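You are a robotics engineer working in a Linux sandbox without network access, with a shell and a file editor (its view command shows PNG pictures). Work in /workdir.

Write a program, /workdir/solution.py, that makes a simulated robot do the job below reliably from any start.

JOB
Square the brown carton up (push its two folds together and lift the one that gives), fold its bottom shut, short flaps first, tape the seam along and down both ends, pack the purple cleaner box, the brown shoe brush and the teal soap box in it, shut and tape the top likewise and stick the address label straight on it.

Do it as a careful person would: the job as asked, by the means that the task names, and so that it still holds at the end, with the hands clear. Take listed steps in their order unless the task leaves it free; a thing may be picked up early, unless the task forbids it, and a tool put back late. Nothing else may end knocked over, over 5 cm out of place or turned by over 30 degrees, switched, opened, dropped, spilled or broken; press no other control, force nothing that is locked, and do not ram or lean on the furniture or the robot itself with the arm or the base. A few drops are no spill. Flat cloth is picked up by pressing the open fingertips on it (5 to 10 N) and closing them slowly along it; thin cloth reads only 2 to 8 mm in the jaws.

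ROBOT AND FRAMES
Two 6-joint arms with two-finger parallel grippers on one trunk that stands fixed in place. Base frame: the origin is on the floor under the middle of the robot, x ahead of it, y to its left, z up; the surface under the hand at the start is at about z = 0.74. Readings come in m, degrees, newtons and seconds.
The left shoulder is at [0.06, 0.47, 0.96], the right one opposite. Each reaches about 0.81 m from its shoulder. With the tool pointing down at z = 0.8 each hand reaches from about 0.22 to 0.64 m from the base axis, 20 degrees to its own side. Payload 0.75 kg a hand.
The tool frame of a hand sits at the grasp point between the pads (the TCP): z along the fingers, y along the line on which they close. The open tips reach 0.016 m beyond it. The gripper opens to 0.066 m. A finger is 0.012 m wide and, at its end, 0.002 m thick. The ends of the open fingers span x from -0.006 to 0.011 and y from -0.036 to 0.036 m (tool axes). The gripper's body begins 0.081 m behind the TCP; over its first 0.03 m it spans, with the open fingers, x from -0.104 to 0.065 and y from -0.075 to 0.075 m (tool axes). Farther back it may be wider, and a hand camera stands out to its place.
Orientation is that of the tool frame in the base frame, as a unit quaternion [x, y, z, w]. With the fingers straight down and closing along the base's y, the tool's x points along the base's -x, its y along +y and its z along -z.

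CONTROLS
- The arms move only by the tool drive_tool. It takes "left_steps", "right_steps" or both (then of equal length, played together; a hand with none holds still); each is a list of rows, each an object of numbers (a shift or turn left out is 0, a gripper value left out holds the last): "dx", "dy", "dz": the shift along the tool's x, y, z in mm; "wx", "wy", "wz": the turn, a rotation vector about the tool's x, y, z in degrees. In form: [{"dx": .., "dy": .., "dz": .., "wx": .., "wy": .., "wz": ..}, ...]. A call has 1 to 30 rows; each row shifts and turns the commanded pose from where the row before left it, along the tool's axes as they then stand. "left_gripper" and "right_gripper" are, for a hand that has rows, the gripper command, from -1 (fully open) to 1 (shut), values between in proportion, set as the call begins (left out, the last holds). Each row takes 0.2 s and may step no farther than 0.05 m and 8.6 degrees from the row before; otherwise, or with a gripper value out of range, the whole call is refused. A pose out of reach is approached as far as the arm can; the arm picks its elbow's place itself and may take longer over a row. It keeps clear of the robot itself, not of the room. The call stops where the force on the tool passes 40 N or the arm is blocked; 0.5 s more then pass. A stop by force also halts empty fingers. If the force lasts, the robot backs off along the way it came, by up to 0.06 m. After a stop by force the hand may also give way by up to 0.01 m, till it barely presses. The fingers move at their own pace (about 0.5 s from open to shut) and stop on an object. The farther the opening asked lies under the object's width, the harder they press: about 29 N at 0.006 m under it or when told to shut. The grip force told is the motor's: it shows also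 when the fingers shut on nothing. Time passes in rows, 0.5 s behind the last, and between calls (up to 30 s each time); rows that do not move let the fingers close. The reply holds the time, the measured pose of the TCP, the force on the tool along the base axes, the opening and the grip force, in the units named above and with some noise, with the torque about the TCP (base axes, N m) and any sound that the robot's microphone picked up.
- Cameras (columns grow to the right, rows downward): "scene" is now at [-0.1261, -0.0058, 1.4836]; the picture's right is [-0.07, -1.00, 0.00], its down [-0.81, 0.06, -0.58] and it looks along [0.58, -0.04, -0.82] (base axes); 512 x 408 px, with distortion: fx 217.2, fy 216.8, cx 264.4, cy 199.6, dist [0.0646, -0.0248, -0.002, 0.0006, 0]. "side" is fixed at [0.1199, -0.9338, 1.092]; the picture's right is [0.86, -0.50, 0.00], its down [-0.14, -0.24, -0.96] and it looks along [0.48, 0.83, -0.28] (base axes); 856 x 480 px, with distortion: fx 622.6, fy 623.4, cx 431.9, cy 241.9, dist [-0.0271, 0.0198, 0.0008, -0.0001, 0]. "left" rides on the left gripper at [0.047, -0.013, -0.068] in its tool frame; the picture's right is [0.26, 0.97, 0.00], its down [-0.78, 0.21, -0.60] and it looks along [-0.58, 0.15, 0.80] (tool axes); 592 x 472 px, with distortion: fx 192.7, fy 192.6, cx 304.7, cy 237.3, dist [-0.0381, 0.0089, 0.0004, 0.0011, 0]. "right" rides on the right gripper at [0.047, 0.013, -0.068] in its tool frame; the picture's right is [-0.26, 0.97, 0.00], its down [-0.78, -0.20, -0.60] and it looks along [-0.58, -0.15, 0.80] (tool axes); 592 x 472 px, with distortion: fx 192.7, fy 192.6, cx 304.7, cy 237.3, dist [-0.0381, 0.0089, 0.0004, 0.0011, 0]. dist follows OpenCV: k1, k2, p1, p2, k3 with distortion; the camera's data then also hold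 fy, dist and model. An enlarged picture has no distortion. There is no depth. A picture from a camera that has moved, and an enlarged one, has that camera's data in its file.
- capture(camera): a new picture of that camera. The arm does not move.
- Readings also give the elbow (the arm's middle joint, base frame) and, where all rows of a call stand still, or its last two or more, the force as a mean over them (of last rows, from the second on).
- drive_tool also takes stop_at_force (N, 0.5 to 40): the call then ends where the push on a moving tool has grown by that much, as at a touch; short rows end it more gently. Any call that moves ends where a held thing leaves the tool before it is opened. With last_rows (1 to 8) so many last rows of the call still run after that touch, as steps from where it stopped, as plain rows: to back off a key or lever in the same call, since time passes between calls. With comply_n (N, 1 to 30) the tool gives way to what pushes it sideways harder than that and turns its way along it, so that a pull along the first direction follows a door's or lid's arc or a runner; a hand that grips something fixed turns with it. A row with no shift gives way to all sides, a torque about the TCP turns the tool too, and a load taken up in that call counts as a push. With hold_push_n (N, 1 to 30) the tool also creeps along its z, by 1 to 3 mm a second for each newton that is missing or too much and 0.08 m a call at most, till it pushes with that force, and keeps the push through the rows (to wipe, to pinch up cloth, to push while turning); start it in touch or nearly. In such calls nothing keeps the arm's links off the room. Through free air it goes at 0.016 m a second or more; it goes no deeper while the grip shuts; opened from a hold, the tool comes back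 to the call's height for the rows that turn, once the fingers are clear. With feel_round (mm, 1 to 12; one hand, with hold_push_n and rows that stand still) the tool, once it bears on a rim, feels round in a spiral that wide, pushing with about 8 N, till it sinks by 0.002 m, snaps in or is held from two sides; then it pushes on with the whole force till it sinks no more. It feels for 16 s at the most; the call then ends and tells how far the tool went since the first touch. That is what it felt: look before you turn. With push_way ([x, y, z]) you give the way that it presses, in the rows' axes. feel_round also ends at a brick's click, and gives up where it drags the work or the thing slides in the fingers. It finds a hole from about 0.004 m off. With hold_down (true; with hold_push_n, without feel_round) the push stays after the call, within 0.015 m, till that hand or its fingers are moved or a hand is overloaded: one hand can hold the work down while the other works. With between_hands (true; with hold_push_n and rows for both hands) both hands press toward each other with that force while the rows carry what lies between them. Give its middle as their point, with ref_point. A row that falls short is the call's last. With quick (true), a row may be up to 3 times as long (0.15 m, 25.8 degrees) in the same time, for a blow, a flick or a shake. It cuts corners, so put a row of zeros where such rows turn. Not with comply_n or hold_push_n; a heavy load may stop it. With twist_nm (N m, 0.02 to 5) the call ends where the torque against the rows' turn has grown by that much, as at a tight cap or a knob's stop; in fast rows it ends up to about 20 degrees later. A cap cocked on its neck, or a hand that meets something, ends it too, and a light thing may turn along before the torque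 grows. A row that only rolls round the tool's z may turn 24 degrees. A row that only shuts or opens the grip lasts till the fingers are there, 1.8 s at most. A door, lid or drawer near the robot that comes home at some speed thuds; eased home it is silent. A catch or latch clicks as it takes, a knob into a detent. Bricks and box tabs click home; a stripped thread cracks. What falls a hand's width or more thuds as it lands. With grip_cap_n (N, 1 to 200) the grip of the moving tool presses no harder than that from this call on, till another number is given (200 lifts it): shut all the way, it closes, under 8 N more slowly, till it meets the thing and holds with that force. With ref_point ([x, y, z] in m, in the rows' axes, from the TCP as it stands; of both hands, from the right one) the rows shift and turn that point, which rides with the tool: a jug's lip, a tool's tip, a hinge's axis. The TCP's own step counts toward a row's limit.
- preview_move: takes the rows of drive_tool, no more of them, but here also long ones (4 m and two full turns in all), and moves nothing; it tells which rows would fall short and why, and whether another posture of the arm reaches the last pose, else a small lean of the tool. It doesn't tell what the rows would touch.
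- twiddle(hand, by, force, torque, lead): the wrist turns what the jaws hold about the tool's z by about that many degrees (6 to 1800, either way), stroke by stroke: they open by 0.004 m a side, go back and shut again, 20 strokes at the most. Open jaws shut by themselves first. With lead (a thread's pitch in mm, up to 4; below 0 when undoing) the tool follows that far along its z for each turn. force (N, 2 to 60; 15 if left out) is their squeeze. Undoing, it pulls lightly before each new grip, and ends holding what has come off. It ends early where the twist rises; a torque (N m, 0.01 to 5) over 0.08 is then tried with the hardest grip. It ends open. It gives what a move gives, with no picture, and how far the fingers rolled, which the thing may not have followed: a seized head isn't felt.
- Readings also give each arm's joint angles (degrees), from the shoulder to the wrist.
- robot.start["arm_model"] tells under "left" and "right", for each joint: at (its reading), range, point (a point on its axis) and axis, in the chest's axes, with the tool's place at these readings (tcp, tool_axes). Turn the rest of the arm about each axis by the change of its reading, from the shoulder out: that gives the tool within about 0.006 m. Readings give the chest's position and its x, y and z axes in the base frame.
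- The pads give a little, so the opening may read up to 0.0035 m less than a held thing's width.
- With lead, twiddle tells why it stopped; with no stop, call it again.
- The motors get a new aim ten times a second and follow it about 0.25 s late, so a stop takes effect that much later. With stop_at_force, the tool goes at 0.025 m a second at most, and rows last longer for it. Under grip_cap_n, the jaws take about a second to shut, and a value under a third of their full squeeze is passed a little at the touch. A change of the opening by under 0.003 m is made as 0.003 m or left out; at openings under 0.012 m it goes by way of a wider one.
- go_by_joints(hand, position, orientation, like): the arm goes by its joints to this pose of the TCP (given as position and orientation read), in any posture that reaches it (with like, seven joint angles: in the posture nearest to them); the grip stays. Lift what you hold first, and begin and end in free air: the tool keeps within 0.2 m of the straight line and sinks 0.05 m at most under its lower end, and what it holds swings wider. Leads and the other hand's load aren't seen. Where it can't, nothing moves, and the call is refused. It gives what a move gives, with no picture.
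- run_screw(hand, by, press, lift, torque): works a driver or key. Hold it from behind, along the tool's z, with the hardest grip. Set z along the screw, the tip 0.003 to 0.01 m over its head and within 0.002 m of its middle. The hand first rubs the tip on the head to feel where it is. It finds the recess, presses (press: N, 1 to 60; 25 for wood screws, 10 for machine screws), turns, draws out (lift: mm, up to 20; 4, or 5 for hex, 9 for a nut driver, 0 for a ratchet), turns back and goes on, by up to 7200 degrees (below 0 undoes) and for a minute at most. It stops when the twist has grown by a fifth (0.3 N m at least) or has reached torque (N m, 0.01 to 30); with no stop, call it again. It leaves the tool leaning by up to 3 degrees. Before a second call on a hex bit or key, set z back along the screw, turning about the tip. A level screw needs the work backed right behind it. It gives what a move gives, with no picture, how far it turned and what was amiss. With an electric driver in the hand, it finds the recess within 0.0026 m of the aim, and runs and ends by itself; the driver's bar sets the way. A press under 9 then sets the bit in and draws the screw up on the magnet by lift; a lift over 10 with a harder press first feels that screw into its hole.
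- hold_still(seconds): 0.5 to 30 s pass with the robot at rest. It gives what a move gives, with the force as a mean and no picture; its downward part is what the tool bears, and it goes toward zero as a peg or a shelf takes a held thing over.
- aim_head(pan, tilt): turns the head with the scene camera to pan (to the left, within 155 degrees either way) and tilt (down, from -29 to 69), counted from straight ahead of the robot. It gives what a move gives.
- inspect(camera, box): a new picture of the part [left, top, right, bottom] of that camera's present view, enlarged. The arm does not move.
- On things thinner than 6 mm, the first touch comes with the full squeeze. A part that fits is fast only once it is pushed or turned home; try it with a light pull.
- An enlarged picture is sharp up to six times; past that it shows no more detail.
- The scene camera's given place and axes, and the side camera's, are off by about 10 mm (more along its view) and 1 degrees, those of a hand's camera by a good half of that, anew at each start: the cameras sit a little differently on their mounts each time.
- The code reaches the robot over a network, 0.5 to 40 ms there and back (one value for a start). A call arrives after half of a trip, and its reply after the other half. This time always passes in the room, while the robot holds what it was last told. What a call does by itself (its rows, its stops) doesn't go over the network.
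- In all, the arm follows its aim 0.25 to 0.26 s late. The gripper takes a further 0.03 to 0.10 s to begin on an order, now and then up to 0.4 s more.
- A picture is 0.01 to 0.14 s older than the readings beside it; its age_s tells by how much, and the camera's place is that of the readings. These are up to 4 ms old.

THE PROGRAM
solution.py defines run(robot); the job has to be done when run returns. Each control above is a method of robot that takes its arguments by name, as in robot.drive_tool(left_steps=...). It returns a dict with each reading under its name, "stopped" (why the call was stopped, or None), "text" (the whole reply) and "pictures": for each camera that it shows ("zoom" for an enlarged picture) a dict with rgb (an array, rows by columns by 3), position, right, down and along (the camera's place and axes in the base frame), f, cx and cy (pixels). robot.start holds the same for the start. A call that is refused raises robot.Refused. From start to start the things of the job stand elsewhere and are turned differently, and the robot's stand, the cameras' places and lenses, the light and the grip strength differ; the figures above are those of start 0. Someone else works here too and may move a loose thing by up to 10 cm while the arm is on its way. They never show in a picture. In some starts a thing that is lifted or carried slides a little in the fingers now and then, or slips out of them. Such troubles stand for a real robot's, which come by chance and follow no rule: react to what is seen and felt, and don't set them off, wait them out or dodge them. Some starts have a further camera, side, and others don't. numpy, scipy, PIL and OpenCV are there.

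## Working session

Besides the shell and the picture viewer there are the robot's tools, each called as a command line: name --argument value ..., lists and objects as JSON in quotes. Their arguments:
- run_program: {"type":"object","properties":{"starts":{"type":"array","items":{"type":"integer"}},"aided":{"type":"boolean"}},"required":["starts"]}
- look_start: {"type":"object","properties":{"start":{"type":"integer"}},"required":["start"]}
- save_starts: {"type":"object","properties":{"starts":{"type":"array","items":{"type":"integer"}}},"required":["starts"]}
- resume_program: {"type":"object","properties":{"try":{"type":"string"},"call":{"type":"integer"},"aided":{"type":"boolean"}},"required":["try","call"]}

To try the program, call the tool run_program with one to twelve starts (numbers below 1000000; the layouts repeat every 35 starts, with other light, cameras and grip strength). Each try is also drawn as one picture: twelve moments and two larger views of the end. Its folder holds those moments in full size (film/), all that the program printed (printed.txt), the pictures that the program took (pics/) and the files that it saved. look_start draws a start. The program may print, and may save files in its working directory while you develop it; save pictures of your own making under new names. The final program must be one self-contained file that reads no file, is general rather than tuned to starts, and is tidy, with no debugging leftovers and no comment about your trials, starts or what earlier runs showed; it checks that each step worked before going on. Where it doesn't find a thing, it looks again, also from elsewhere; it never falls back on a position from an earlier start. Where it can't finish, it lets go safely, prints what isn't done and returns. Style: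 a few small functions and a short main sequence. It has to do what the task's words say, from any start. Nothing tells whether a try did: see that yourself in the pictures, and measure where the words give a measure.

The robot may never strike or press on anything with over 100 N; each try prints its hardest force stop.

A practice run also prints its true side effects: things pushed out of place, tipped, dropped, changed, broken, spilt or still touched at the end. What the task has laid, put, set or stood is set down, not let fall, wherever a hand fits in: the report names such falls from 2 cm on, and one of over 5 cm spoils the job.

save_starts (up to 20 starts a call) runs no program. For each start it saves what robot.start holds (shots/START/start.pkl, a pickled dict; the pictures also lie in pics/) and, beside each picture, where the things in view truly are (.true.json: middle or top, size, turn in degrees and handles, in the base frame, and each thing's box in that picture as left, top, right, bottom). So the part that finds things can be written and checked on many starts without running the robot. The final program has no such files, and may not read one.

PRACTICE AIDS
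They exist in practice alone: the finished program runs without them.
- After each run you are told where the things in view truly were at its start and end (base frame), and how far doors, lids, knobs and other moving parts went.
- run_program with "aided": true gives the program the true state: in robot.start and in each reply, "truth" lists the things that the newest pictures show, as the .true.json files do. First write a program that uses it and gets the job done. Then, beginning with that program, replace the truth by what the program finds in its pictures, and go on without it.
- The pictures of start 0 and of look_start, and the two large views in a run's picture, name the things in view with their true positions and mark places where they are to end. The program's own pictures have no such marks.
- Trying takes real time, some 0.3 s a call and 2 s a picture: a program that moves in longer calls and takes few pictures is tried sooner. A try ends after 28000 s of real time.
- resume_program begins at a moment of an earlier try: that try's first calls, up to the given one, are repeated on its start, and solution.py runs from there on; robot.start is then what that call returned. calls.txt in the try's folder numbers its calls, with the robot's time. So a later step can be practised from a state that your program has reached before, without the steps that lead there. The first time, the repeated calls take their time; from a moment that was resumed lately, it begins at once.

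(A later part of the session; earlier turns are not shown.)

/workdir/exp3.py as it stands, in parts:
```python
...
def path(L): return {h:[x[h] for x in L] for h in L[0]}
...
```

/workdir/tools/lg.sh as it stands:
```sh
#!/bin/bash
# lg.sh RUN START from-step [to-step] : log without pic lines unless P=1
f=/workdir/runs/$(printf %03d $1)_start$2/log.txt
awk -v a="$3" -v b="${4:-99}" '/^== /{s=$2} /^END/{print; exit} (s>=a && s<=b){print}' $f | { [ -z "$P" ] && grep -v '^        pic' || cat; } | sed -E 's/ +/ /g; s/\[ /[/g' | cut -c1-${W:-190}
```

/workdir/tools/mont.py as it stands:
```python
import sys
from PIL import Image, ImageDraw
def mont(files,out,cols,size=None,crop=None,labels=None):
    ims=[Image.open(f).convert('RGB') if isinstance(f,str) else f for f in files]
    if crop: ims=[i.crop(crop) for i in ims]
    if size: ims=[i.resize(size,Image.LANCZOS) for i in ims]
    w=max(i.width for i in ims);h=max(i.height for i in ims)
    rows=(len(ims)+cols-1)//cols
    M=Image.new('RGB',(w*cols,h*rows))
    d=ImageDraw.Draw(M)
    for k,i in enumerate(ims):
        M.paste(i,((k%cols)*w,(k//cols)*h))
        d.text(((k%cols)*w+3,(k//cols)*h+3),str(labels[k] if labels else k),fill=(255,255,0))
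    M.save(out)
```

run_program --starts '[0,1,2,3,4,5,6,7]' --aided true

```text
start 0: the program ran to its end; ended at 268 s after 249 calls; force stops 0; side effects: none; picture: runs/081_start0/film.png
truly, at the start (base frame, m): brown carton middle [0.517, -0.204, 0.742], turned -77.0 degrees; purple cleaner box middle [0.281, -0.059, 0.761], turned -85.0 degrees; brown carton inside top [0.478, -0.213, 0.818], turned -77.0 degrees; brown shoe brush middle [0.365, 0.099, 0.756], turned -15.0 degrees; teal soap box middle [0.4, -0.028, 0.754], turned -51.0 degrees; address label middle [0.6, 0.016, 0.815], turned -89.0 degrees; brown carton back bottom flap middle [0.469, -0.369, 0.751], turned to 0.0 degrees (shut 90.0, open 0.0); brown carton right bottom flap middle [0.481, -0.403, 0.744], turned to -0.0 degrees (shut 90.0, open 0.0); brown carton back wall middle [0.551, -0.35, 0.751], turned to 178.0 degrees (shut 90.0, open 0.0); brown carton front bottom flap middle [0.435, -0.223, 0.742], turned to 0.0 degrees (shut 90.0, open 0.0); brown carton right wall middle [0.559, -0.385, 0.744], turned to 2.0 degrees (shut 90.0, open 0.0); brown carton left bottom flap middle [0.431, -0.188, 0.748], turned to 0.0 degrees (shut 90.0, open 0.0); brown carton left wall middle [0.509, -0.17, 0.748], turned to 2.0 degrees (shut 90.0, open 0.0); brown carton back top flap middle [0.632, -0.331, 0.751], turned to 0.0 degrees (shut 90.0, open 0.0); brown carton right top flap middle [0.636, -0.366, 0.744], turned to -0.0 degrees (shut 90.0, open 0.0); red tape gun middle [0.474, -0.584, 0.769], turned 11.0 degrees
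truly, at the end (base frame, m): brown carton middle [0.331, -0.113, 0.742], turned -71.0 degrees; purple cleaner box middle [0.401, 0.534, 0.761], turned 1.0 degrees; brown carton inside top [0.294, -0.125, 0.818], turned -71.0 degrees; brown shoe brush middle [0.561, 0.538, 0.756], turned 1.0 degrees; teal soap box middle [0.279, 0.567, 0.754], turned -89.0 degrees; address label middle [0.6, 0.016, 0.815], turned -89.0 degrees; brown carton back bottom flap middle [0.3, -0.281, 0.751], turned to 0.0 degrees (shut 90.0, open 0.0); brown carton right bottom flap middle [0.315, -0.314, 0.744], turned to -0.0 degrees (shut 90.0, open 0.0); folded teal t-shirt middle [0.428, 0.363, 0.771], turned -89.0 degrees; brown carton back wall middle [0.379, -0.255, 0.751], turned to 178.0 degrees (shut 90.0, open 0.0); brown carton right wall middle [0.391, -0.288, 0.744], turned to 2.0 degrees (shut 90.0, open 0.0); folded teal t-shirt middle [0.431, 0.367, 0.75], turned -91.0 degrees; brown carton right top flap middle [0.466, -0.262, 0.744], turned to -0.0 degrees (shut 90.0, open 0.0); brown carton back top flap middle [0.459, -0.228, 0.751], turned to 0.0 degrees (shut 90.0, open 0.0); brown carton front bottom flap middle [0.252, -0.139, 0.742], turned to 0.1 degrees (shut 90.0, open 0.0); brown carton left bottom flap middle [0.244, -0.105, 0.748], turned to 0.0 degrees (shut 90.0, open 0.0)
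truly, parts that move: brown carton back bottom flap turns from 90 (shut) to 0 (open) degrees: 0 at the start, 0 to 0 on the way, 0 at the end; brown carton right bottom flap turns from 90 (shut) to 0 (open) degrees: -0 at the start, -0 to -0 on the way, -0 at the end; brown carton back wall turns from 90 (shut) to 0 (open) degrees: 178 at the start, 178 to 178 on the way, 178 at the end; brown carton front bottom flap turns from 90 (shut) to 0 (open) degrees: 0 at the start, 0 to 0.1 on the way, 0.1 at the end; brown carton right wall turns from 90 (shut) to 0 (open) degrees: 2 at the start, 2 to 2 on the way, 2 at the end; brown carton left bottom flap turns from 90 (shut) to 0 (open) degrees: 0 at the start, 0 to 0 on the way, 0 at the end; brown carton left wall turns from 90 (shut) to 0 (open) degrees: 2 at the start, 2 to 2 on the way, 2 at the end; brown carton back top flap turns from 90 (shut) to 0 (open) degrees: 0 at the start, 0 to 0 on the way, 0 at the end
park: the jaws did not close on the thing
square_up: the flat carton does not slide to its place
square_up: the flat carton does not slide to its place
square_up: the flat carton does not slide to its place
Not done: square the carton up; stand it on its top flaps; fold the short bottom flaps; tu

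start 1: the program ran to its end; ended at 869 s after 631 calls; force stops 0; side effects: none; picture: runs/081_start1/film.png
truly, at the start (base frame, m): brown carton middle [0.447, -0.051, 0.742], turned -87.0 degrees; purple cleaner box middle [0.304, 0.179, 0.761], turned -91.0 degrees; brown carton inside top [0.408, -0.053, 0.818], turned -87.0 degrees; brown shoe brush middle [0.367, 0.182, 0.756], turned -89.0 degrees; teal soap box middle [0.458, 0.2, 0.754], turned -96.0 degrees; address label middle [0.563, 0.175, 0.815], turned -77.0 degrees; brown carton left bottom flap middle [0.366, -0.02, 0.748], turned to 0.0 degrees (shut 90.0, open 0.0); brown carton front bottom flap middle [0.364, -0.055, 0.742], turned to 0.0 degrees (shut 90.0, open 0.0); label feeder middle [0.6, 0.183, 0.777], turned -77.0 degrees; brown carton back bottom flap middle [0.372, -0.205, 0.751], turned to 0.0 degrees (shut 90.0, open 0.0); brown carton left wall middle [0.445, -0.016, 0.748], turned to 2.0 degrees (shut 90.0, open 0.0); brown carton right bottom flap middle [0.378, -0.24, 0.744], turned to -0.0 degrees (shut 90.0, open 0.0); folded teal t-shirt middle [0.428, 0.513, 0.771], turned -89.0 degrees; brown carton back wall middle [0.456, -0.201, 0.751], turned to 178.0 degrees (shut 90.0, open 0.0); brown carton left top flap middle [0.525, -0.011, 0.748], turned to 0.0 degrees (shut 90.0, open 0.0); folded teal t-shirt middle [0.431, 0.517, 0.75], turned -91.0 degrees
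truly, at the end (base frame, m): brown carton middle [0.322, -0.137, 0.787], turned 161.0 degrees; purple cleaner box middle [0.336, -0.114, 0.768], turned -19.0 degrees; brown carton inside top [0.348, -0.065, 0.748], turned 161.0 degrees; brown shoe brush middle [0.311, -0.035, 0.764], turned -20.0 degrees; teal soap box middle [0.409, -0.072, 0.761], turned 160.0 degrees; address label middle [0.337, -0.101, 0.835], turned -107.0 degrees; red tape gun middle [0.422, -0.382, 0.769], turned 23.0 degrees; brown carton front top flap middle [0.335, -0.101, 0.833], turned to 90.1 degrees (shut 90.0, open 0.0); yellow knob middle [0.313, -0.582, 0.75], turned 90.0 degrees; brown carton left top flap middle [0.418, -0.089, 0.829], turned to 89.8 degrees (shut 90.0, open 0.0); folded teal t-shirt middle [0.428, 0.513, 0.771], turned -89.0 degrees; brown carton back top flap middle [0.361, -0.029, 0.833], turned to 90.1 degrees (shut 90.0, open 0.0); brown carton right top flap middle [0.278, -0.041, 0.829], turned to 89.8 degrees (shut 90.0, open 0.0); brown carton back wall middle [0.374, 0.007, 0.787], turned to 89.6 degrees (shut 90.0, open 0.0); red toe brush middle [0.404, -0.635, 0.786], turned -90.0 degrees; brown carton front bottom flap middle [0.335, -0.101, 0.742], turned to 90.0 degrees (shut 90.0, open 0.0)
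truly, parts that move: brown carton left bottom flap turns from 90 (shut) to 0 (open) degrees: 0 at the start, -10.5 to 158.7 on the way, 89.7 at the end; brown carton front bottom flap turns from 90 (shut) to 0 (open) degrees: 0 at the start, -0.1 to 90.8 on the way, 90 at the end; brown carton back bottom flap turns from 90 (shut) to 0 (open) degrees: 0 at the start, -1.1 to 91.1 on the way, 90 at the end; brown carton left wall turns from 90 (shut) to 0 (open) degrees: 2 at the start, 2 to 135 on the way, 90.4 at the end; brown carton right bottom flap turns from 90 (shut) to 0 (open) degrees: -0 at the start, -7 to 158.8 on the way, 89.7 at the end; brown carton back wall turns from 90 (shut) to 0 (open) degrees: 178 at the start, 45 to 178 on the way, 89.6 at the end; brown carton left top flap turns from 90 (shut) to 0 (open) degrees: 0 at the start, 0 to 120.4 on the way, 89.8 at the end; brown carton right wall turns from 90 (shut) to 0 (open) degrees: 2 at the start, 2 to 135 on the way, 90.4 at the end
pack: stopped in row 6 (left hand): the held thing left the tool; the commanded pose is no
pack: stopped in row 5 (left hand): the held thing left the tool; the commanded pose is no

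start 2: the program ran to its end; ended at 839 s after 592 calls; force stops 1, the hardest at 40 N; side effects: none; picture: runs/081_start2/film.png
truly, at the start (base frame, m): purple cleaner box middle [0.305, 0.14, 0.761], turned 95.0 degrees; brown carton inside top [0.401, -0.066, 0.818], turned -88.0 degrees; brown shoe brush middle [0.37, 0.12, 0.756], turned -86.0 degrees; teal soap box middle [0.449, 0.149, 0.754], turned -88.0 degrees; address label middle [0.518, 0.157, 0.815], turned -93.0 degrees; brown carton left bottom flap middle [0.36, -0.032, 0.748], turned to 0.0 degrees (shut 90.0, open 0.0); brown carton front bottom flap middle [0.357, -0.067, 0.742], turned to 0.0 degrees (shut 90.0, open 0.0); brown carton back bottom flap middle [0.361, -0.217, 0.751], turned to 0.0 degrees (shut 90.0, open 0.0); brown carton left wall middle [0.44, -0.029, 0.748], turned to 2.0 degrees (shut 90.0, open 0.0); brown carton back wall middle [0.445, -0.214, 0.751], turned to 178.0 degrees (shut 90.0, open 0.0); label feeder middle [0.556, 0.155, 0.777], turned -93.0 degrees; brown carton left top flap middle [0.52, -0.027, 0.748], turned to 0.0 degrees (shut 90.0, open 0.0); brown carton front top flap middle [0.524, -0.062, 0.742], turned to 0.0 degrees (shut 90.0, open 0.0); brown carton back top flap middle [0.529, -0.212, 0.751], turned to 0.0 degrees (shut 90.0, open 0.0); folded teal t-shirt middle [0.428, 0.463, 0.771], turned -89.0 degrees; folded teal t-shirt middle [0.431, 0.467, 0.75], turned -91.0 degrees
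truly, at the end (base frame, m): brown carton middle [0.329, -0.153, 0.787], turned 169.0 degrees; purple cleaner box middle [0.343, -0.122, 0.768], turned 168.0 degrees; brown carton inside top [0.344, -0.078, 0.748], turned 169.0 degrees; brown shoe brush middle [0.301, -0.051, 0.764], turned -13.0 degrees; teal soap box middle [0.396, -0.072, 0.761], turned 168.0 degrees; address label middle [0.342, -0.112, 0.836], turned -98.0 degrees; brown carton front top flap middle [0.336, -0.116, 0.833], turned to 89.9 degrees (shut 90.0, open 0.0); folded teal t-shirt middle [0.428, 0.463, 0.771], turned -89.0 degrees; red tape gun middle [0.485, -0.405, 0.769], turned 18.0 degrees; brown carton right top flap middle [0.272, -0.064, 0.829], turned to 89.7 degrees (shut 90.0, open 0.0); brown carton left top flap middle [0.416, -0.092, 0.829], turned to 89.7 degrees (shut 90.0, open 0.0); folded teal t-shirt middle [0.431, 0.467, 0.75], turned -91.0 degrees; brown carton back top flap middle [0.352, -0.04, 0.833], turned to 89.9 degrees (shut 90.0, open 0.0); brown carton front bottom flap middle [0.336, -0.116, 0.742], turned to 90.0 degrees (shut 90.0, open 0.0); brown carton back wall middle [0.359, -0.003, 0.787], turned to 89.9 degrees (shut 90.0, open 0.0); brown carton right wall middle [0.234, -0.056, 0.787], turned to 90.1 degrees (shut 90.0, open 0.0)
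truly, parts that move: brown carton left bottom flap turns from 90 (shut) to 0 (open) degrees: 0 at the start, -7.1 to 157.3 on the way, 89.7 at the end; brown carton front bottom flap turns from 90 (shut) to 0 (open) degrees: 0 at the start, -2.8 to 90.7 on the way, 90 at the end; brown carton back bottom flap turns from 90 (shut) to 0 (open) degrees: 0 at the start, -0.6 to 90.6 on the way, 90 at the end; brown carton left wall turns from 90 (shut) to 0 (open) degrees: 2 at the start, 2 to 135 on the way, 90.1 at the end; brown carton back wall turns from 90 (shut) to 0 (open) degrees: 178 at the start, 45 to 178 on the way, 89.9 at the end; brown carton left top flap turns from 90 (shut) to 0 (open) degrees: 0 at the start, 0 to 117.7 on the way, 89.7 at the end; brown carton front top flap turns from 90 (shut) to 0 (open) degrees: 0 at the start, -88.8 to 90.3 on the way, 89.9 at the end; brown carton back top flap turns from 90 (shut) to 0 (open) degrees: 0 at the start, -83.7 to 90.3 on the way, 89.9 at the end
pack: stopped in row 4 (left hand): the force on the tool passed its limit at 40 N (the re

start 3: the program ran to its end; ended at 268 s after 253 calls; force stops 0; side effects: none; picture: runs/081_start3/film.png
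truly, at the start (base frame, m): brown carton middle [0.418, -0.168, 0.742], turned -69.0 degrees; purple cleaner box middle [0.286, 0.036, 0.761], turned -91.0 degrees; brown carton inside top [0.381, -0.182, 0.818], turned -69.0 degrees; brown shoe brush middle [0.378, 0.028, 0.756], turned -91.0 degrees; teal soap box middle [0.455, 0.03, 0.754], turned -2.0 degrees; address label middle [0.546, 0.045, 0.815], turned -80.0 degrees; brown carton back bottom flap middle [0.393, -0.338, 0.751], turned to 0.0 degrees (shut 90.0, open 0.0); brown carton back wall middle [0.471, -0.308, 0.751], turned to 178.0 degrees (shut 90.0, open 0.0); brown carton right bottom flap middle [0.409, -0.369, 0.744], turned to -0.0 degrees (shut 90.0, open 0.0); brown carton right wall middle [0.484, -0.341, 0.744], turned to 2.0 degrees (shut 90.0, open 0.0); label feeder middle [0.583, 0.051, 0.777], turned -80.0 degrees; brown carton back top flap middle [0.55, -0.278, 0.751], turned to 0.0 degrees (shut 90.0, open 0.0); brown carton front bottom flap middle [0.339, -0.198, 0.742], turned to 0.0 degrees (shut 90.0, open 0.0); brown carton left wall middle [0.405, -0.135, 0.748], turned to 2.0 degrees (shut 90.0, open 0.0); brown carton right top flap middle [0.558, -0.312, 0.744], turned to -0.0 degrees (shut 90.0, open 0.0); brown carton left top flap middle [0.48, -0.106, 0.748], turned to 0.0 degrees (shut 90.0, open 0.0)
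truly, at the end (base frame, m): brown carton middle [0.334, -0.117, 0.742], turned -79.0 degrees; purple cleaner box middle [0.382, 0.541, 0.761], turned -3.0 degrees; brown carton inside top [0.296, -0.125, 0.818], turned -79.0 degrees; brown shoe brush middle [0.372, 0.618, 0.756], turned 1.0 degrees; teal soap box middle [0.568, 0.528, 0.754], turned -91.0 degrees; address label middle [0.546, 0.045, 0.815], turned -80.0 degrees; brown carton right bottom flap middle [0.293, -0.314, 0.744], turned to -0.0 degrees (shut 90.0, open 0.0); brown carton back bottom flap middle [0.282, -0.28, 0.751], turned to 0.0 degrees (shut 90.0, open 0.0); brown carton right wall middle [0.371, -0.298, 0.744], turned to 2.0 degrees (shut 90.0, open 0.0); folded teal t-shirt middle [0.428, 0.363, 0.771], turned -89.0 degrees; brown carton back wall middle [0.364, -0.264, 0.751], turned to 178.0 degrees (shut 90.0, open 0.0); folded teal t-shirt middle [0.431, 0.367, 0.75], turned -91.0 degrees; brown carton right top flap middle [0.449, -0.282, 0.744], turned to -0.0 degrees (shut 90.0, open 0.0); brown carton back top flap middle [0.446, -0.247, 0.751], turned to 0.0 degrees (shut 90.0, open 0.0); red tape gun middle [0.434, -0.542, 0.769], turned 4.0 degrees; brown carton front bottom flap middle [0.252, -0.133, 0.742], turned to 0.1 degrees (shut 90.0, open 0.0)
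truly, parts that move: brown carton back bottom flap turns from 90 (shut) to 0 (open) degrees: 0 at the start, 0 to 0 on the way, 0 at the end; brown carton back wall turns from 90 (shut) to 0 (open) degrees: 178 at the start, 178 to 178 on the way, 178 at the end; brown carton right bottom flap turns from 90 (shut) to 0 (open) degrees: -0 at the start, -0 to -0 on the way, -0 at the end; brown carton right wall turns from 90 (shut) to 0 (open) degrees: 2 at the start, 2 to 2 on the way, 2 at the end; brown carton back top flap turns from 90 (shut) to 0 (open) degrees: 0 at the start, 0 to 0 on the way, 0 at the end; brown carton front bottom flap turns from 90 (shut) to 0 (open) degrees: 0 at the start, 0 to 0.1 on the way, 0.1 at the end; brown carton left wall turns from 90 (shut) to 0 (open) degrees: 2 at the start, 2 to 2 on the way, 2 at the end; brown carton right top flap turns from 90 (shut) to 0 (open) degrees: -0 at the start, -0 to -0 on the way, -0 at the end
square_up: the flat carton does not slide to its place
square_up: the flat carton does not slide to its place
square_up: the flat carton does not slide to its place
Not done: square the carton up; stand it on its top flaps; fold the short bottom flaps; tu

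start 4: the program ran to its end; ended at 770 s after 549 calls; force stops 0; side effects: none; picture: runs/081_start4/film.png
truly, at the start (base frame, m): brown carton middle [0.444, -0.171, 0.742], turned -88.0 degrees; purple cleaner box middle [0.288, 0.049, 0.761], turned -88.0 degrees; brown carton inside top [0.404, -0.172, 0.818], turned -88.0 degrees; brown shoe brush middle [0.443, 0.05, 0.756], turned -116.0 degrees; teal soap box middle [0.404, 0.187, 0.754], turned 155.0 degrees; address label middle [0.551, 0.049, 0.815], turned -108.0 degrees; brown carton back bottom flap middle [0.365, -0.324, 0.751], turned to 0.0 degrees (shut 90.0, open 0.0); brown carton front bottom flap middle [0.36, -0.174, 0.742], turned to 0.0 degrees (shut 90.0, open 0.0); brown carton left bottom flap middle [0.363, -0.138, 0.748], turned to 0.0 degrees (shut 90.0, open 0.0); brown carton back wall middle [0.449, -0.321, 0.751], turned to 178.0 degrees (shut 90.0, open 0.0); brown carton right bottom flap middle [0.37, -0.358, 0.744], turned to -0.0 degrees (shut 90.0, open 0.0); label feeder middle [0.587, 0.037, 0.777], turned -108.0 degrees; brown carton left wall middle [0.443, -0.136, 0.748], turned to 2.0 degrees (shut 90.0, open 0.0); brown carton left top flap middle [0.523, -0.134, 0.748], turned to 0.0 degrees (shut 90.0, open 0.0); brown carton back top flap middle [0.532, -0.318, 0.751], turned to 0.0 degrees (shut 90.0, open 0.0); brown carton front top flap middle [0.528, -0.169, 0.742], turned to 0.0 degrees (shut 90.0, open 0.0)
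truly, at the end (base frame, m): brown carton middle [0.337, -0.134, 0.787], turned 166.0 degrees; purple cleaner box middle [0.344, -0.105, 0.768], turned -12.0 degrees; brown carton inside top [0.356, -0.06, 0.748], turned 166.0 degrees; brown shoe brush middle [0.319, -0.032, 0.764], turned -14.0 degrees; teal soap box middle [0.414, -0.058, 0.761], turned -11.0 degrees; address label middle [0.35, -0.094, 0.836], turned -104.0 degrees; folded teal t-shirt middle [0.428, 0.413, 0.771], turned -89.0 degrees; brown carton front top flap middle [0.346, -0.097, 0.833], turned to 90.1 degrees (shut 90.0, open 0.0); folded teal t-shirt middle [0.431, 0.417, 0.75], turned -91.0 degrees; brown carton left top flap middle [0.426, -0.078, 0.829], turned to 89.8 degrees (shut 90.0, open 0.0); brown carton right top flap middle [0.284, -0.041, 0.829], turned to 89.8 degrees (shut 90.0, open 0.0); brown carton back top flap middle [0.364, -0.022, 0.833], turned to 90.1 degrees (shut 90.0, open 0.0); brown carton back wall middle [0.373, 0.015, 0.787], turned to 90.7 degrees (shut 90.0, open 0.0); brown carton front bottom flap middle [0.346, -0.097, 0.742], turned to 90.0 degrees (shut 90.0, open 0.0); brown carton right wall middle [0.246, -0.032, 0.787], turned to 89.3 degrees (shut 90.0, open 0.0); brown carton left wall middle [0.463, -0.087, 0.787], turned to 89.3 degrees (shut 90.0, open 0.0)
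truly, parts that move: brown carton back bottom flap turns from 90 (shut) to 0 (open) degrees: 0 at the start, -1.1 to 91.1 on the way, 90 at the end; brown carton front bottom flap turns from 90 (shut) to 0 (open) degrees: 0 at the start, -0.4 to 91 on the way, 90 at the end; brown carton left bottom flap turns from 90 (shut) to 0 (open) degrees: 0 at the start, -8.7 to 158.7 on the way, 89.7 at the end; brown carton back wall turns from 90 (shut) to 0 (open) degrees: 178 at the start, 45 to 178 on the way, 90.7 at the end; brown carton right bottom flap turns from 90 (shut) to 0 (open) degrees: -0 at the start, -10.5 to 158.7 on the way, 89.7 at the end; brown carton left wall turns from 90 (shut) to 0 (open) degrees: 2 at the start, 2 to 135 on the way, 89.3 at the end; brown carton left top flap turns from 90 (shut) to 0 (open) degrees: 0 at the start, 0 to 120.4 on the way, 89.8 at the end; brown carton back top flap turns from 90 (shut) to 0 (open) degrees: 0 at the start, -86.3 to 90.3 on the way, 90.1 at the end
take_label: it found no way there; nothing moved

start 5: the program ran to its end; ended at 461 s after 338 calls; force stops 0; side effects: none; picture: runs/081_start5/film.png
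truly, at the start (base frame, m): brown carton middle [0.474, -0.001, 0.742], turned -88.0 degrees; purple cleaner box middle [0.288, 0.168, 0.761], turned -93.0 degrees; brown carton inside top [0.434, -0.002, 0.818], turned -88.0 degrees; brown shoe brush middle [0.436, 0.203, 0.756], turned -80.0 degrees; teal soap box middle [0.297, 0.042, 0.754], turned -168.0 degrees; address label middle [0.595, 0.175, 0.815], turned -94.0 degrees; brown carton front bottom flap middle [0.39, -0.003, 0.742], turned to 0.0 degrees (shut 90.0, open 0.0); brown carton back bottom flap middle [0.394, -0.153, 0.751], turned to 0.0 degrees (shut 90.0, open 0.0); brown carton left bottom flap middle [0.393, 0.032, 0.748], turned to 0.0 degrees (shut 90.0, open 0.0); brown carton left wall middle [0.473, 0.034, 0.748], turned to 2.0 degrees (shut 90.0, open 0.0); brown carton back wall middle [0.478, -0.151, 0.751], turned to 178.0 degrees (shut 90.0, open 0.0); label feeder middle [0.633, 0.172, 0.777], turned -94.0 degrees; brown carton left top flap middle [0.553, 0.036, 0.748], turned to 0.0 degrees (shut 90.0, open 0.0); brown carton front top flap middle [0.557, 0.001, 0.742], turned to 0.0 degrees (shut 90.0, open 0.0); brown carton back top flap middle [0.561, -0.149, 0.751], turned to 0.0 degrees (shut 90.0, open 0.0); folded teal t-shirt middle [0.428, 0.513, 0.771], turned -89.0 degrees
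truly, at the end (base frame, m): brown carton middle [0.328, -0.147, 0.787], turned 166.0 degrees; purple cleaner box middle [0.483, 0.317, 0.761], turned 2.0 degrees; brown carton inside top [0.346, -0.073, 0.748], turned 166.0 degrees; brown shoe brush middle [0.283, 0.671, 0.756], turned -90.0 degrees; teal soap box middle [0.4, 0.694, 0.754], turned -179.0 degrees; address label middle [0.595, 0.175, 0.815], turned -94.0 degrees; brown carton front top flap middle [0.321, -0.176, 0.857], turned to -51.1 degrees (shut 90.0, open 0.0); red tape gun middle [0.43, -0.364, 0.769], turned -7.0 degrees; brown carton back top flap middle [0.366, 0.031, 0.859], turned to -47.7 degrees (shut 90.0, open 0.0); brown carton left top flap middle [0.453, -0.098, 0.867], turned to 0.0 degrees (shut 90.0, open 0.0); brown carton right top flap middle [0.235, -0.046, 0.867], turned to -0.0 degrees (shut 90.0, open 0.0); yellow knob middle [0.313, -0.582, 0.75], turned 90.0 degrees; folded teal t-shirt middle [0.428, 0.513, 0.771], turned -89.0 degrees; brown carton back wall middle [0.359, 0.003, 0.787], turned to 91.9 degrees (shut 90.0, open 0.0); brown carton front bottom flap middle [0.337, -0.11, 0.742], turned to 90.3 degrees (shut 90.0, open 0.0); red toe brush middle [0.404, -0.635, 0.786], turned -90.0 degrees
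truly, parts that move: brown carton front bottom flap turns from 90 (shut) to 0 (open) degrees: 0 at the start, -1.5 to 90.6 on the way, 90.3 at the end; brown carton back bottom flap turns from 90 (shut) to 0 (open) degrees: 0 at the start, -1.5 to 90.6 on the way, 90.4 at the end; brown carton left bottom flap turns from 90 (shut) to 0 (open) degrees: 0 at the start, -7.1 to 158.7 on the way, 92.6 at the end; brown carton left wall turns from 90 (shut) to 0 (open) degrees: 2 at the start, 2 to 135 on the way, 88.1 at the end; brown carton back wall turns from 90 (shut) to 0 (open) degrees: 178 at the start, 45 to 178 on the way, 91.9 at the end; brown carton left top flap turns from 90 (shut) to 0 (open) degrees: 0 at the start, 0 to 0 on the way, 0 at the end; brown carton front top flap turns from 90 (shut) to 0 (open) degrees: 0 at the start, -91.8 to 2.1 on the way, -51.1 at the end; brown carton back top flap turns from 90 (shut) to 0 (open) degrees: 0 at the start, -86.2 to 8.8 on the way, -47.7 at the end
pack: the cleaner box is not to be seen
pack: the cleaner box is not to be seen
pack: the cleaner box is not to be seen
Not done: pack the cleaner box; pack the shoe brush; pack the soap box; fold the short top

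start 6: the program ran to its end; ended at 398 s after 280 calls; force stops 2, the hardest at 40 N; side effects: none; picture: runs/081_start6/film.png
truly, at the start (base frame, m): brown carton middle [0.504, -0.121, 0.742], turned -90.0 degrees; purple cleaner box middle [0.422, 0.077, 0.761], turned 90.0 degrees; brown carton inside top [0.464, -0.121, 0.818], turned -90.0 degrees; brown shoe brush middle [0.489, 0.113, 0.756], turned -91.0 degrees; teal soap box middle [0.555, 0.101, 0.754], turned -94.0 degrees; address label middle [0.619, 0.082, 0.815], turned -90.0 degrees; brown carton back bottom flap middle [0.419, -0.271, 0.751], turned to 0.0 degrees (shut 90.0, open 0.0); brown carton front bottom flap middle [0.42, -0.121, 0.742], turned to 0.0 degrees (shut 90.0, open 0.0); brown carton left bottom flap middle [0.424, -0.086, 0.748], turned to 0.0 degrees (shut 90.0, open 0.0); brown carton right bottom flap middle [0.423, -0.306, 0.744], turned to -0.0 degrees (shut 90.0, open 0.0); brown carton back wall middle [0.503, -0.271, 0.751], turned to 178.0 degrees (shut 90.0, open 0.0); brown carton left wall middle [0.504, -0.086, 0.748], turned to 2.0 degrees (shut 90.0, open 0.0); brown carton right wall middle [0.503, -0.306, 0.744], turned to 2.0 degrees (shut 90.0, open 0.0); brown carton back top flap middle [0.587, -0.272, 0.751], turned to 0.0 degrees (shut 90.0, open 0.0); brown carton front top flap middle [0.588, -0.122, 0.742], turned to 0.0 degrees (shut 90.0, open 0.0); brown carton left top flap middle [0.584, -0.087, 0.748], turned to 0.0 degrees (shut 90.0, open 0.0)
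truly, at the end (base frame, m): brown carton middle [0.422, -0.134, 0.861], turned -19.0 degrees; purple cleaner box middle [0.45, 0.59, 0.761], turned 180.0 degrees; brown carton inside top [0.447, -0.061, 0.901], turned -19.0 degrees; brown shoe brush middle [0.427, 0.261, 0.756], turned 0.0 degrees; teal soap box middle [0.41, 0.671, 0.754], turned -1.0 degrees; address label middle [0.619, 0.082, 0.815], turned -90.0 degrees; brown carton front bottom flap middle [0.432, -0.105, 0.93], turned to 53.0 degrees (shut 90.0, open 0.0); brown carton left wall middle [0.344, -0.026, 0.861], turned to 87.4 degrees (shut 90.0, open 0.0); brown carton left bottom flap middle [0.379, -0.04, 0.899], turned to 95.9 degrees (shut 90.0, open 0.0); brown carton front top flap middle [0.422, -0.134, 0.778], turned to -0.1 degrees (shut 90.0, open 0.0); brown carton back bottom flap middle [0.468, -0.019, 0.93], turned to 53.6 degrees (shut 90.0, open 0.0); brown carton back wall middle [0.477, 0.01, 0.861], turned to 92.6 degrees (shut 90.0, open 0.0); folded teal t-shirt middle [0.528, 0.413, 0.771], turned -89.0 degrees; brown carton right bottom flap middle [0.52, -0.084, 0.9], turned to 95.6 degrees (shut 90.0, open 0.0); brown carton left top flap middle [0.344, -0.026, 0.782], turned to -0.0 degrees (shut 90.0, open 0.0); folded teal t-shirt middle [0.531, 0.417, 0.75], turned -91.0 degrees
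truly, parts that move: brown carton back bottom flap turns from 90 (shut) to 0 (open) degrees: 0 at the start, -0.8 to 90.9 on the way, 53.6 at the end; brown carton front bottom flap turns from 90 (shut) to 0 (open) degrees: 0 at the start, -0.9 to 90.7 on the way, 53 at the end; brown carton left bottom flap turns from 90 (shut) to 0 (open) degrees: 0 at the start, -6.7 to 159 on the way, 95.9 at the end; brown carton right bottom flap turns from 90 (shut) to 0 (open) degrees: -0 at the start, -8.7 to 158.8 on the way, 95.6 at the end; brown carton back wall turns from 90 (shut) to 0 (open) degrees: 178 at the start, 45 to 178 on the way, 92.6 at the end; brown carton left wall turns from 90 (shut) to 0 (open) degrees: 2 at the start, 2 to 135 on the way, 87.4 at the end; brown carton right wall turns from 90 (shut) to 0 (open) degrees: 2 at the start, 2 to 135 on the way, 87.4 at the end; brown carton back top flap turns from 90 (shut) to 0 (open) degrees: 0 at the start, -0.8 to 13.5 on the way, 1.3 at the end
stand_up: a pose is out of reach
seal_bottom: stopped in row 9 (right hand): the force on the tool passed its limit at 40 N
While letting go: stopped in row 24 (right hand): the force on the tool passed its limit a
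seal_bottom: the tape gun is not to be seen
seal_bottom: the tape gun is not to be seen
Not done: shut and tape the bottom; turn it over; open the top; pack the cleaner box; pack

start 7: the program ran to its end; ended at 510 s after 371 calls; force stops 0; side effects: none; picture: runs/081_start7/film.png
truly, at the start (base frame, m): brown carton middle [0.427, -0.095, 0.742], turned -79.0 degrees; purple cleaner box middle [0.294, 0.14, 0.761], turned -81.0 degrees; brown carton inside top [0.389, -0.103, 0.818], turned -79.0 degrees; brown shoe brush middle [0.407, 0.169, 0.756], turned -98.0 degrees; teal soap box middle [0.482, 0.084, 0.754], turned -77.0 degrees; address label middle [0.567, 0.118, 0.815], turned -86.0 degrees; brown carton left bottom flap middle [0.342, -0.077, 0.748], turned to 0.0 degrees (shut 90.0, open 0.0); brown carton front bottom flap middle [0.345, -0.112, 0.742], turned to 0.0 degrees (shut 90.0, open 0.0); brown carton left wall middle [0.42, -0.061, 0.748], turned to 2.0 degrees (shut 90.0, open 0.0); brown carton back bottom flap middle [0.374, -0.259, 0.751], turned to 0.0 degrees (shut 90.0, open 0.0); brown carton left top flap middle [0.499, -0.045, 0.748], turned to 0.0 degrees (shut 90.0, open 0.0); brown carton back wall middle [0.457, -0.242, 0.751], turned to 178.0 degrees (shut 90.0, open 0.0); brown carton front top flap middle [0.51, -0.079, 0.742], turned to 0.0 degrees (shut 90.0, open 0.0); brown carton back top flap middle [0.539, -0.226, 0.751], turned to 0.0 degrees (shut 90.0, open 0.0); label feeder middle [0.605, 0.121, 0.777], turned -86.0 degrees; red tape gun middle [0.422, -0.428, 0.769], turned 11.0 degrees
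truly, at the end (base frame, m): brown carton middle [0.343, -0.338, 0.787], turned 175.0 degrees; purple cleaner box middle [0.341, -0.285, 0.771], turned -3.0 degrees; brown carton inside top [0.35, -0.259, 0.752], turned 175.0 degrees; brown shoe brush middle [0.305, -0.042, 0.756], turned -13.0 degrees; teal soap box middle [0.512, 0.659, 0.754], turned 1.0 degrees; address label middle [0.567, 0.118, 0.815], turned -86.0 degrees; brown carton front top flap middle [0.34, -0.373, 0.853], turned to -54.8 degrees (shut 90.0, open 0.0); brown carton right top flap middle [0.235, -0.256, 0.872], turned to -0.0 degrees (shut 90.0, open 0.0); brown carton left top flap middle [0.458, -0.276, 0.872], turned to 0.0 degrees (shut 90.0, open 0.0); brown carton back top flap middle [0.353, -0.164, 0.872], turned to -40.7 degrees (shut 90.0, open 0.0); brown carton right wall middle [0.236, -0.251, 0.792], turned to 87.4 degrees (shut 90.0, open 0.0); brown carton back wall middle [0.351, -0.185, 0.796], turned to 92.6 degrees (shut 90.0, open 0.0); brown carton right bottom flap middle [0.274, -0.25, 0.75], turned to 89.9 degrees (shut 90.0, open 0.0); brown carton front bottom flap middle [0.347, -0.297, 0.742], turned to 86.6 degrees (shut 90.0, open 0.0); red tape gun middle [0.416, -0.424, 0.769], turned 18.0 degrees; brown carton left wall middle [0.458, -0.271, 0.792], turned to 87.4 degrees (shut 90.0, open 0.0)
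truly, parts that move: brown carton left bottom flap turns from 90 (shut) to 0 (open) degrees: 0 at the start, -8.1 to 158.1 on the way, 89.9 at the end; brown carton front bottom flap turns from 90 (shut) to 0 (open) degrees: 0 at the start, -2.3 to 90.5 on the way, 86.6 at the end; brown carton left wall turns from 90 (shut) to 0 (open) degrees: 2 at the start, 2 to 135 on the way, 87.4 at the end; brown carton back bottom flap turns from 90 (shut) to 0 (open) degrees: 0 at the start, -1.5 to 90.5 on the way, 90.2 at the end; brown carton left top flap turns from 90 (shut) to 0 (open) degrees: 0 at the start, 0 to 0 on the way, 0 at the end; brown carton back wall turns from 90 (shut) to 0 (open) degrees: 178 at the start, 45 to 178 on the way, 92.6 at the end; brown carton front top flap turns from 90 (shut) to 0 (open) degrees: 0 at the start, -99 to 1.6 on the way, -54.8 at the end; brown carton back top flap turns from 90 (shut) to 0 (open) degrees: 0 at the start, -74.7 to 5.6 on the way, -40.7 at the end
pack: there is no room for the hand round the soap box
pack: the soap box is not to be seen
pack: there is no room for the hand round the soap box
Not done: pack the soap box; fold the short top flaps; shut and tape the top; take the lab
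```

```bash
cd /workdir/tools; python sm.py 81; ./lg.sh 81 0 2 2 | grep -v let_go | head -24
```

```text
start0 edge 0.242 step 2 GAVE UP 249 267.9 label dyaw 72 at -111,296 z[0.814, 0.816]
     [1@95] park: the jaws did not close on the thing
     [2@156] square_up: the flat carton does not slide to its place
     [2@199] square_up: the flat carton does not slide to its place
     [2@242] square_up: the flat carton does not slide to its place
start1 edge 0.239 step 16  631 868.9 label dyaw 2 at 1,-38 z[0.835, 0.836]
     [6@251] bare pic78 {'seam', 'near end'}
     [6@283] bare pic87 {'seam', 'near end'}
     [6@314] bare pic96 {'seam', 'near end'}
     [9@399] pack: stopped in row 6 (left hand): the held thing left the tool; the co
     [11@454] pack: stopped in row 5 (left hand): the held thing left the tool; the co
start2 edge 0.239 step 16  592 839.2 label dyaw 3 at 5,-34 z[0.835, 0.837]
     [9@326] pack: stopped in row 4 (left hand): the force on the tool passed its lim
     [13@502] bare pic137 {'near end'}
     [13@517] bare pic140 {'near end'}
start3 edge 0.242 step 2 GAVE UP 253 268.0 label dyaw 89 at -191,240 z[0.814, 0.816]
     [2@152] square_up: the flat carton does not slide to its place
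     [2@199] square_up: the flat carton does not slide to its place
     [2@246] square_up: the flat carton does not slide to its place
start4 edge 0.239 step 16  548 770.1 label dyaw 0 at 4,-35 z[0.835, 0.837]
     [6@261] bare pic80 {'seam', 'near end'}
     [14@499] take_label: it found no way there; nothing moved
start5 edge 0.239 step 9 GAVE UP 338 461.4 label dyaw 10 at 186,299 z[0.814, 0.816]
     [9@308] pack: the cleaner box is not to be seen
     [9@318] pack: the cleaner box is not to be seen
     [9@328] pack: the cleaner box is not to be seen
start6 edge 0.344 step 6 GAVE UP 280 397.7 label dyaw 19 at 114,190 z[0.814, 0.816]
     [3@154] stand_up: a pose is out of reach
     [6@232] seal_bottom: stopped in row 9 (right hand): the force on the tool passed
     [6@234] While letting go: stopped in row 24 (right hand): the force on the tool 
     [6@250] seal_bottom: the tape gun is not to be seen
     [6@270] seal_bottom: the tape gun is not to be seen
start7 edge 0.242 step 11 GAVE UP 371 510.2 label dyaw 9 at 183,398 z[0.814, 0.816]
     [11@346] pack: there is no room for the hand round the soap box
     [11@354] pack: the soap box is not to be seen
     [11@364] pack: there is no room for the hand round the soap box
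== 2 square_up after call 119 t=135.8 real 145
 find pic50 square_up:3 carton (0.520 -0.211 -77) err[3 -7 -3] | c[0.534 -0.277 0.746] yaw-76.9 uz-0.00 vz-0.00 th2 0.1s
 find pic51 slide_flat:4 carton (0.518 -0.209 -78) err[0 -5 0] | c[0.534 -0.277 0.746] yaw-76.9 uz-0.00 vz-0.00 th2 0.1s
 122 138.6 slide_flat:6 d10 R[-4 -2 -4] w66 F17 
 find pic52 slide_flat:6 carton (0.518 -0.209 -78) err[0 -5 0] | c[0.534 -0.277 0.746] yaw-76.9 uz-0.00 vz-0.00 th2 0.1s
 124 139.8 slide_flat:8 d3 R[0 -1 -1] w66 F6 
 125 141.0 slide_flat:9 d3 R[0 -1 -2] w66 F7 
 126 141.9 slide_flat:9 d2 R[-1 -2 1] w66 F9 
 127 142.8 slide_flat:9 d2 R[0 -2 5] w66 F16 
 128 146.9 slide_flat:10 d18 R[4 2 7] w66 F12 
 129 148.4 slide_flat:11 d5 R[-3 1 0] w66 F7 
 find pic53 slide_flat:4 carton (0.333 -0.122 -66) err[1 -3 0] | c[0.363 -0.187 0.746] yaw-65.0 uz-0.00 vz0.00 th2 0.1s
 131 150.1 slide_flat:6 d5 R[1 -1 0] w66 F9 
 find pic54 slide_flat:6 carton (0.333 -0.122 -66) err[1 -3 0] | c[0.363 -0.187 0.746] yaw-65.0 uz-0.00 vz-0.00 th2 0.1s
 133 151.3 slide_flat:8 d3 R[2 -1 1] w66 F7 
 134 152.4 slide_flat:9 d3 R[1 -2 -1] w66 F6 
 135 153.4 slide_flat:9 d2 R[0 -1 0] w66 F9 
 136 154.3 slide_flat:9 d2 R[2 -1 4] w66 F20 
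 137 156.0 slide_flat:10 d6 R[6 2 7] w66 F14 
 138 157.5 slide_flat:11 d5 R[-2 0 1] w66 F8 
 find pic55 slide_flat:4 carton (0.325 -0.117 -66) err[-1 -2 0] | c[0.356 -0.183 0.746] yaw-65.3 uz-0.00 vz0.00 th2 0.1s
 140 159.2 slide_flat:6 d5 R[0 0 -1] w66 F7 
 find pic56 slide_flat:6 carton (0.325 -0.117 -66) err[-1 -3 0] | c[0.356 -0.183 0.746] yaw-65.3 uz-0.00 vz-0.00 th2 0.1s
 142 160.4 slide_flat:8 d3 R[-1 -2 -2] w66 F5 
```

```bash
cd /workdir/tools && P=1 ./lg.sh 81 7 9 11 | grep -v 'let_go\| d1 ' | cut -c1-150 | head -48;  P=1 ./lg.sh 81 5 9 9 | grep -v 'let_go\| d1 ' | cut -c1-150 | head -4
```

```text
== 9 pack after call 299 t=425.1 real 491
 300 428.6 take_good:8 d14 L[1 0 1] w60 F7 
 find pic95 take_good:8 cleaner box (0.500 0.279 1) err[7 -1] 1 z0.761 tilt0 0.5s
 305 430.4 take_good:13 d3 L[2 3 3] w60 F6 
 308 433.1 take_good:14 d4 L[-2 -1 -2] w60 F6 
 311 435.9 take_good:15 d3 L[-1 -1 -2] w40 F11 
 312 437.9 take_good:17 d7 L[-4 -2 -1] w40 F10 
 313 439.0 pack:5 d3 L[-3 -2 0] w40 F9 
 find pic96 pack:6 carton (0.352 -0.060 -14) near5 far-0 left-41 right-49 err[3 3 -4] | c[0.349 -0.063 0.791] yaw-15.2 uz0.00 vz1.00 th87 bt-38 ft-56 
 315 442.1 set_down:2 d12 L[-5 1 1] w40 F29 
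 pic97 c[0.349 -0.063 0.792] yaw-15.3 uz0.00 vz1.00 th87 bt-38 fb87 ft-56 lb92 rb92
 317 443.9 set_down:3 d6 L[-2 -1 -1] w40 F6 
 pic98 c[0.349 -0.063 0.792] yaw-15.3 uz0.00 vz1.00 th87 bb90 fb87 ft-56 lb92 rb92
 321 447.4 set_down:4 d7 L[2 1 2] w40 F7 
 pic99 c[0.349 -0.063 0.792] yaw-15.3 uz0.00 vz1.00 th87 bb90 fb87 ft-56 lb92 rb92
 323 449.2 set_down:8 d3 L[2 1 2] w50 F13 
 pic100 c[0.348 -0.069 0.792] yaw-15.3 uz0.00 vz1.00 th87 bb90 bt-37 fb87 ft-55 lb90
 325 451.2 set_down:9 d7 L[-2 2 3] w50 F8 
 pic101 c[0.348 -0.069 0.792] yaw-15.3 uz0.00 vz1.00 th87 bb90 bt-37 fb87 ft-55 lb90
== 10 pack after call 326 t=451.2 real 519
 327 455.6 take_good:8 d19 L[-2 -2 -1] w58 F12 
 find pic102 take_good:8 shoe brush (0.394 0.641 3) err[2 1] 1 z0.756 tilt0 0.2s
 329 456.9 take_good:13 d3 L[1 1 0] w58 F7 
 330 458.3 take_good:14 d4 L[0 1 0] w58 F6 
 331 459.6 take_good:15 d3 L[0 1 -1] w39 F9 
 332 461.6 take_good:17 d7 L[-1 1 -1] w39 F9 
 333 462.7 pack:5 d3 L[-2 0 -2] w39 F9 
 find pic103 pack:6 carton (0.350 -0.070 -15) near6 far0 left-32 right-56 err[2 -1 -5] | c[0.347 -0.069 0.792] yaw-15.3 uz0.00 vz1.00 th87 fb87 ft-55 
 335 467.4 set_down:2 d19 L[-1 1 -2] w39 F30 
 pic104 c[0.342 -0.187 0.792] yaw-12.1 uz-0.00 vz1.00 th87 bb90 bt-34 ft-55 lb90 rb90
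 337 469.2 set_down:3 d6 L[-2 0 3] w39 F27 
 pic105 c[0.345 -0.233 0.792] yaw-7.3 uz-0.00 vz1.00 th87 bb90 bt-43 fb87 ft-55 lb90 rb90
 340 472.1 set_down:4 d7 L[2 -1 2] w39 F10 
 pic106 c[0.349 -0.253 0.792] yaw-5.7 uz0.00 vz1.00 th87 bb90 bt-75 fb87 ft-55 lb90 rb90
 342 474.0 set_down:8 d3 L[3 -2 2] w48 F19 
 pic107 c[0.347 -0.257 0.792] yaw-6.6 uz0.00 vz1.00 th87 bb90 bt-74 fb87 ft-55 lb90 rb90
 344 476.0 set_down:9 d7 L[-1 0 -2] w48 F8 
 pic108 c[0.347 -0.261 0.792] yaw-5.5 uz0.00 vz1.00 th87 bb90 bt-41 fb87 ft-55 rb90
== 11 pack after call 345 t=476.0 real 547
 346 480.6 take_good:8 d20 L[2 1 -2] w63 F14 
 find pic109 take_good:8 soap box (0.513 0.659 6) err[1 0] 5 z0.754 tilt0 0.2s
!! pack: there is no room for the hand round the soap box
 find pic110 park:1 soap box (0.514 0.659 4) err[2 0] 3 z0.754 tilt0 0.2s
 354 492.1 take_good:8 d13 L[-3 -3 -1] w63 F17 
 FIND FAILED pic112 Thing(x=0.5136507446320456, y=0.6593945901796684, yaw=4.125, size=(0.07, 0.045, 0.028), colours=(7,), name='soap box') | c[0.347 -
!! pack: the soap box is not to be seen
 364 502.8 take_good:8 d13 L[-1 0 -3] w63 F13 
 find pic113 take_good:8 soap box (0.513 0.659 4) err[1 0] 4 z0.754 tilt0 0.2s
== 9 pack after call 307 t=431.9 real 499
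 308 435.8 take_good:8 d15 L[1 1 -1] w60 F6 
 FIND FAILED pic95 Thing(x=np.float64(0.48900000000000027), y=np.float64(0.31000000000000005), yaw=0, size=(0.135, 0.042, 0.042), colours=(6,), name='
!! pack: the cleaner box is not to be seen
```

```bash
cd /workdir/tools && P=1 ./lg.sh 81 7 6 8 | grep  'find.*carton\|heard\|pic.* c\[' | cut -c1-150 | sed 's/err.*|//' | head -34; python - <<'E'
import glob,sys
sys.path.insert(0,'.')
from mont import mont
from PIL import Image
z=lambda s,k='zoom':sorted(glob.glob(f'/workdir/runs/081_start{s}/pics/*{k}.png'))
f=[z(5)[94],z(5)[95],z(5,'left')[1],z(7)[111],z(7,'left')[-1],z(7)[94]]
mont([Image.open(x).convert('RGB').resize((444,354)) for x in f],'/workdir/view/m1.png',3,labels=[x.split('/')[-1] for x in f])
E
```

```text
 find pic63 shut_long_flaps:4 carton (0.352 -0.064 -19) left2 right-2  c[0.35 -0.067 0.861] yaw-19.8 uz-0.00 vz-1.00 th89 lb96 rb96 0.1s
 find pic64 hold_shut:9 carton (0.356 -0.059 -17) right60  c[0.356 -0.06 0.861] yaw-18.8 uz0.00 vz-1.00 th88 bb90 fb53 lb96 rb96 0.1s
 find pic66 tape:4 carton (0.356 -0.057 -17) right60  c[0.356 -0.058 0.861] yaw-18.7 uz0.00 vz-1.00 th88 bb90 bt4 fb53 lb96 rb96 0.1s
 215 303.7 tack:4 d20 R[-1 -2 18] w22 F17 heard: rip 
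 216 305.8 tack:5 d8 R[0 -1 2] w22 F29 heard: snap 
 find pic69 tape:8 carton (0.356 -0.055 -17)  c[0.357 -0.056 0.861] yaw-18.8 uz0.00 vz-1.00 th88 bb90 bt5 fb79 lb96 0.1s
 224 314.3 far_end:3 d11 R[9 -9 -3] w23 F23 heard: rip, rip 
 find pic71 far_end:5 carton (0.358 -0.055 -17)  c[0.357 -0.056 0.861] yaw-18.7 uz0.00 vz-1.00 th88 bb90 bt6 fb78 lb96 0.1s
 232 321.8 seam:5 d7 R[-1 -1 22] w22 F23 heard: rip 
 234 324.1 seam:5 d8 R[0 -3 22] w22 F20 heard: rip 
 236 326.3 seam:5 d8 R[0 -2 20] w22 F18 heard: rip 
 238 328.5 seam:5 d8 R[1 -3 19] w22 F16 heard: rip 
 240 330.8 seam:5 d8 R[-4 -2 12] w22 F6 heard: rip 
 250 343.1 near_end:3 d7 R[-13 5 1] w23 F22 heard: rip 
 252 346.8 tear_off:2 d7 R[0 0 0] w23 F11 heard: snap 
 find pic79 tape:18 carton (0.361 -0.054 -15)  c[0.361 -0.055 0.861] yaw-17.0 uz-0.00 vz-1.00 th88 bb90 bt5 fb87 lb95 rb96 0.1s
 pic81 c[0.36 -0.054 0.861] yaw-17.1 uz0.00 vz-1.00 th88 bb90 fb87 lb95 rb96
 find pic82 turn_over:5 carton (0.362 -0.053 -15)  c[0.36 -0.054 0.861] yaw-17.1 uz0.00 vz-1.00 th88 bb90 fb87 lb95 rb96 0.1s
 pic83 c[0.36 -0.054 0.861] yaw-17.1 uz0.00 vz-1.00 th88 bb90 fb87 lb95 rb96
 pic84 c[0.364 -0.056 0.861] yaw-16.0 uz0.00 vz-1.00 th88 bb90 fb87 lb95
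 pic85 c[0.355 -0.071 0.912] yaw-14.5 uz0.71 vz0.70 th88 bb90 fb87 lb93 rb94
 pic86 c[0.352 -0.069 0.837] yaw-15.0 uz-0.02 vz1.00 th88 bb90 fb87 lb93
 pic87 c[0.351 -0.069 0.818] yaw-14.8 uz-0.01 vz1.00 th88 bb90 fb87 lb93
 pic88 c[0.351 -0.069 0.802] yaw-15.1 uz-0.01 vz1.00 th87 bb90 fb87 lb93
 pic89 c[0.349 -0.073 0.792] yaw-13.8 uz0.00 vz1.00 th88 bb90 fb87 lb92
 find pic90 turn_over:17 carton (0.347 -0.075 -14) near5 far-3 left4 right-1  c[0.349 -0.073 0.792] yaw-13.8 uz0.00 vz1.00 th88 bb90 fb
 find pic91 open_top:3 carton (0.347 -0.075 -14) near5 far-3 left4 right-1  c[0.349 -0.073 0.792] yaw-13.8 uz0.00 vz1.00 th88 bb90 fb87
 find pic92 open_top:9 carton (0.352 -0.060 -14) near5 far0 left-41 right-49  c[0.349 -0.063 0.792] yaw-15.3 uz-0.00 vz1.00 th87 bb90 bt-
```

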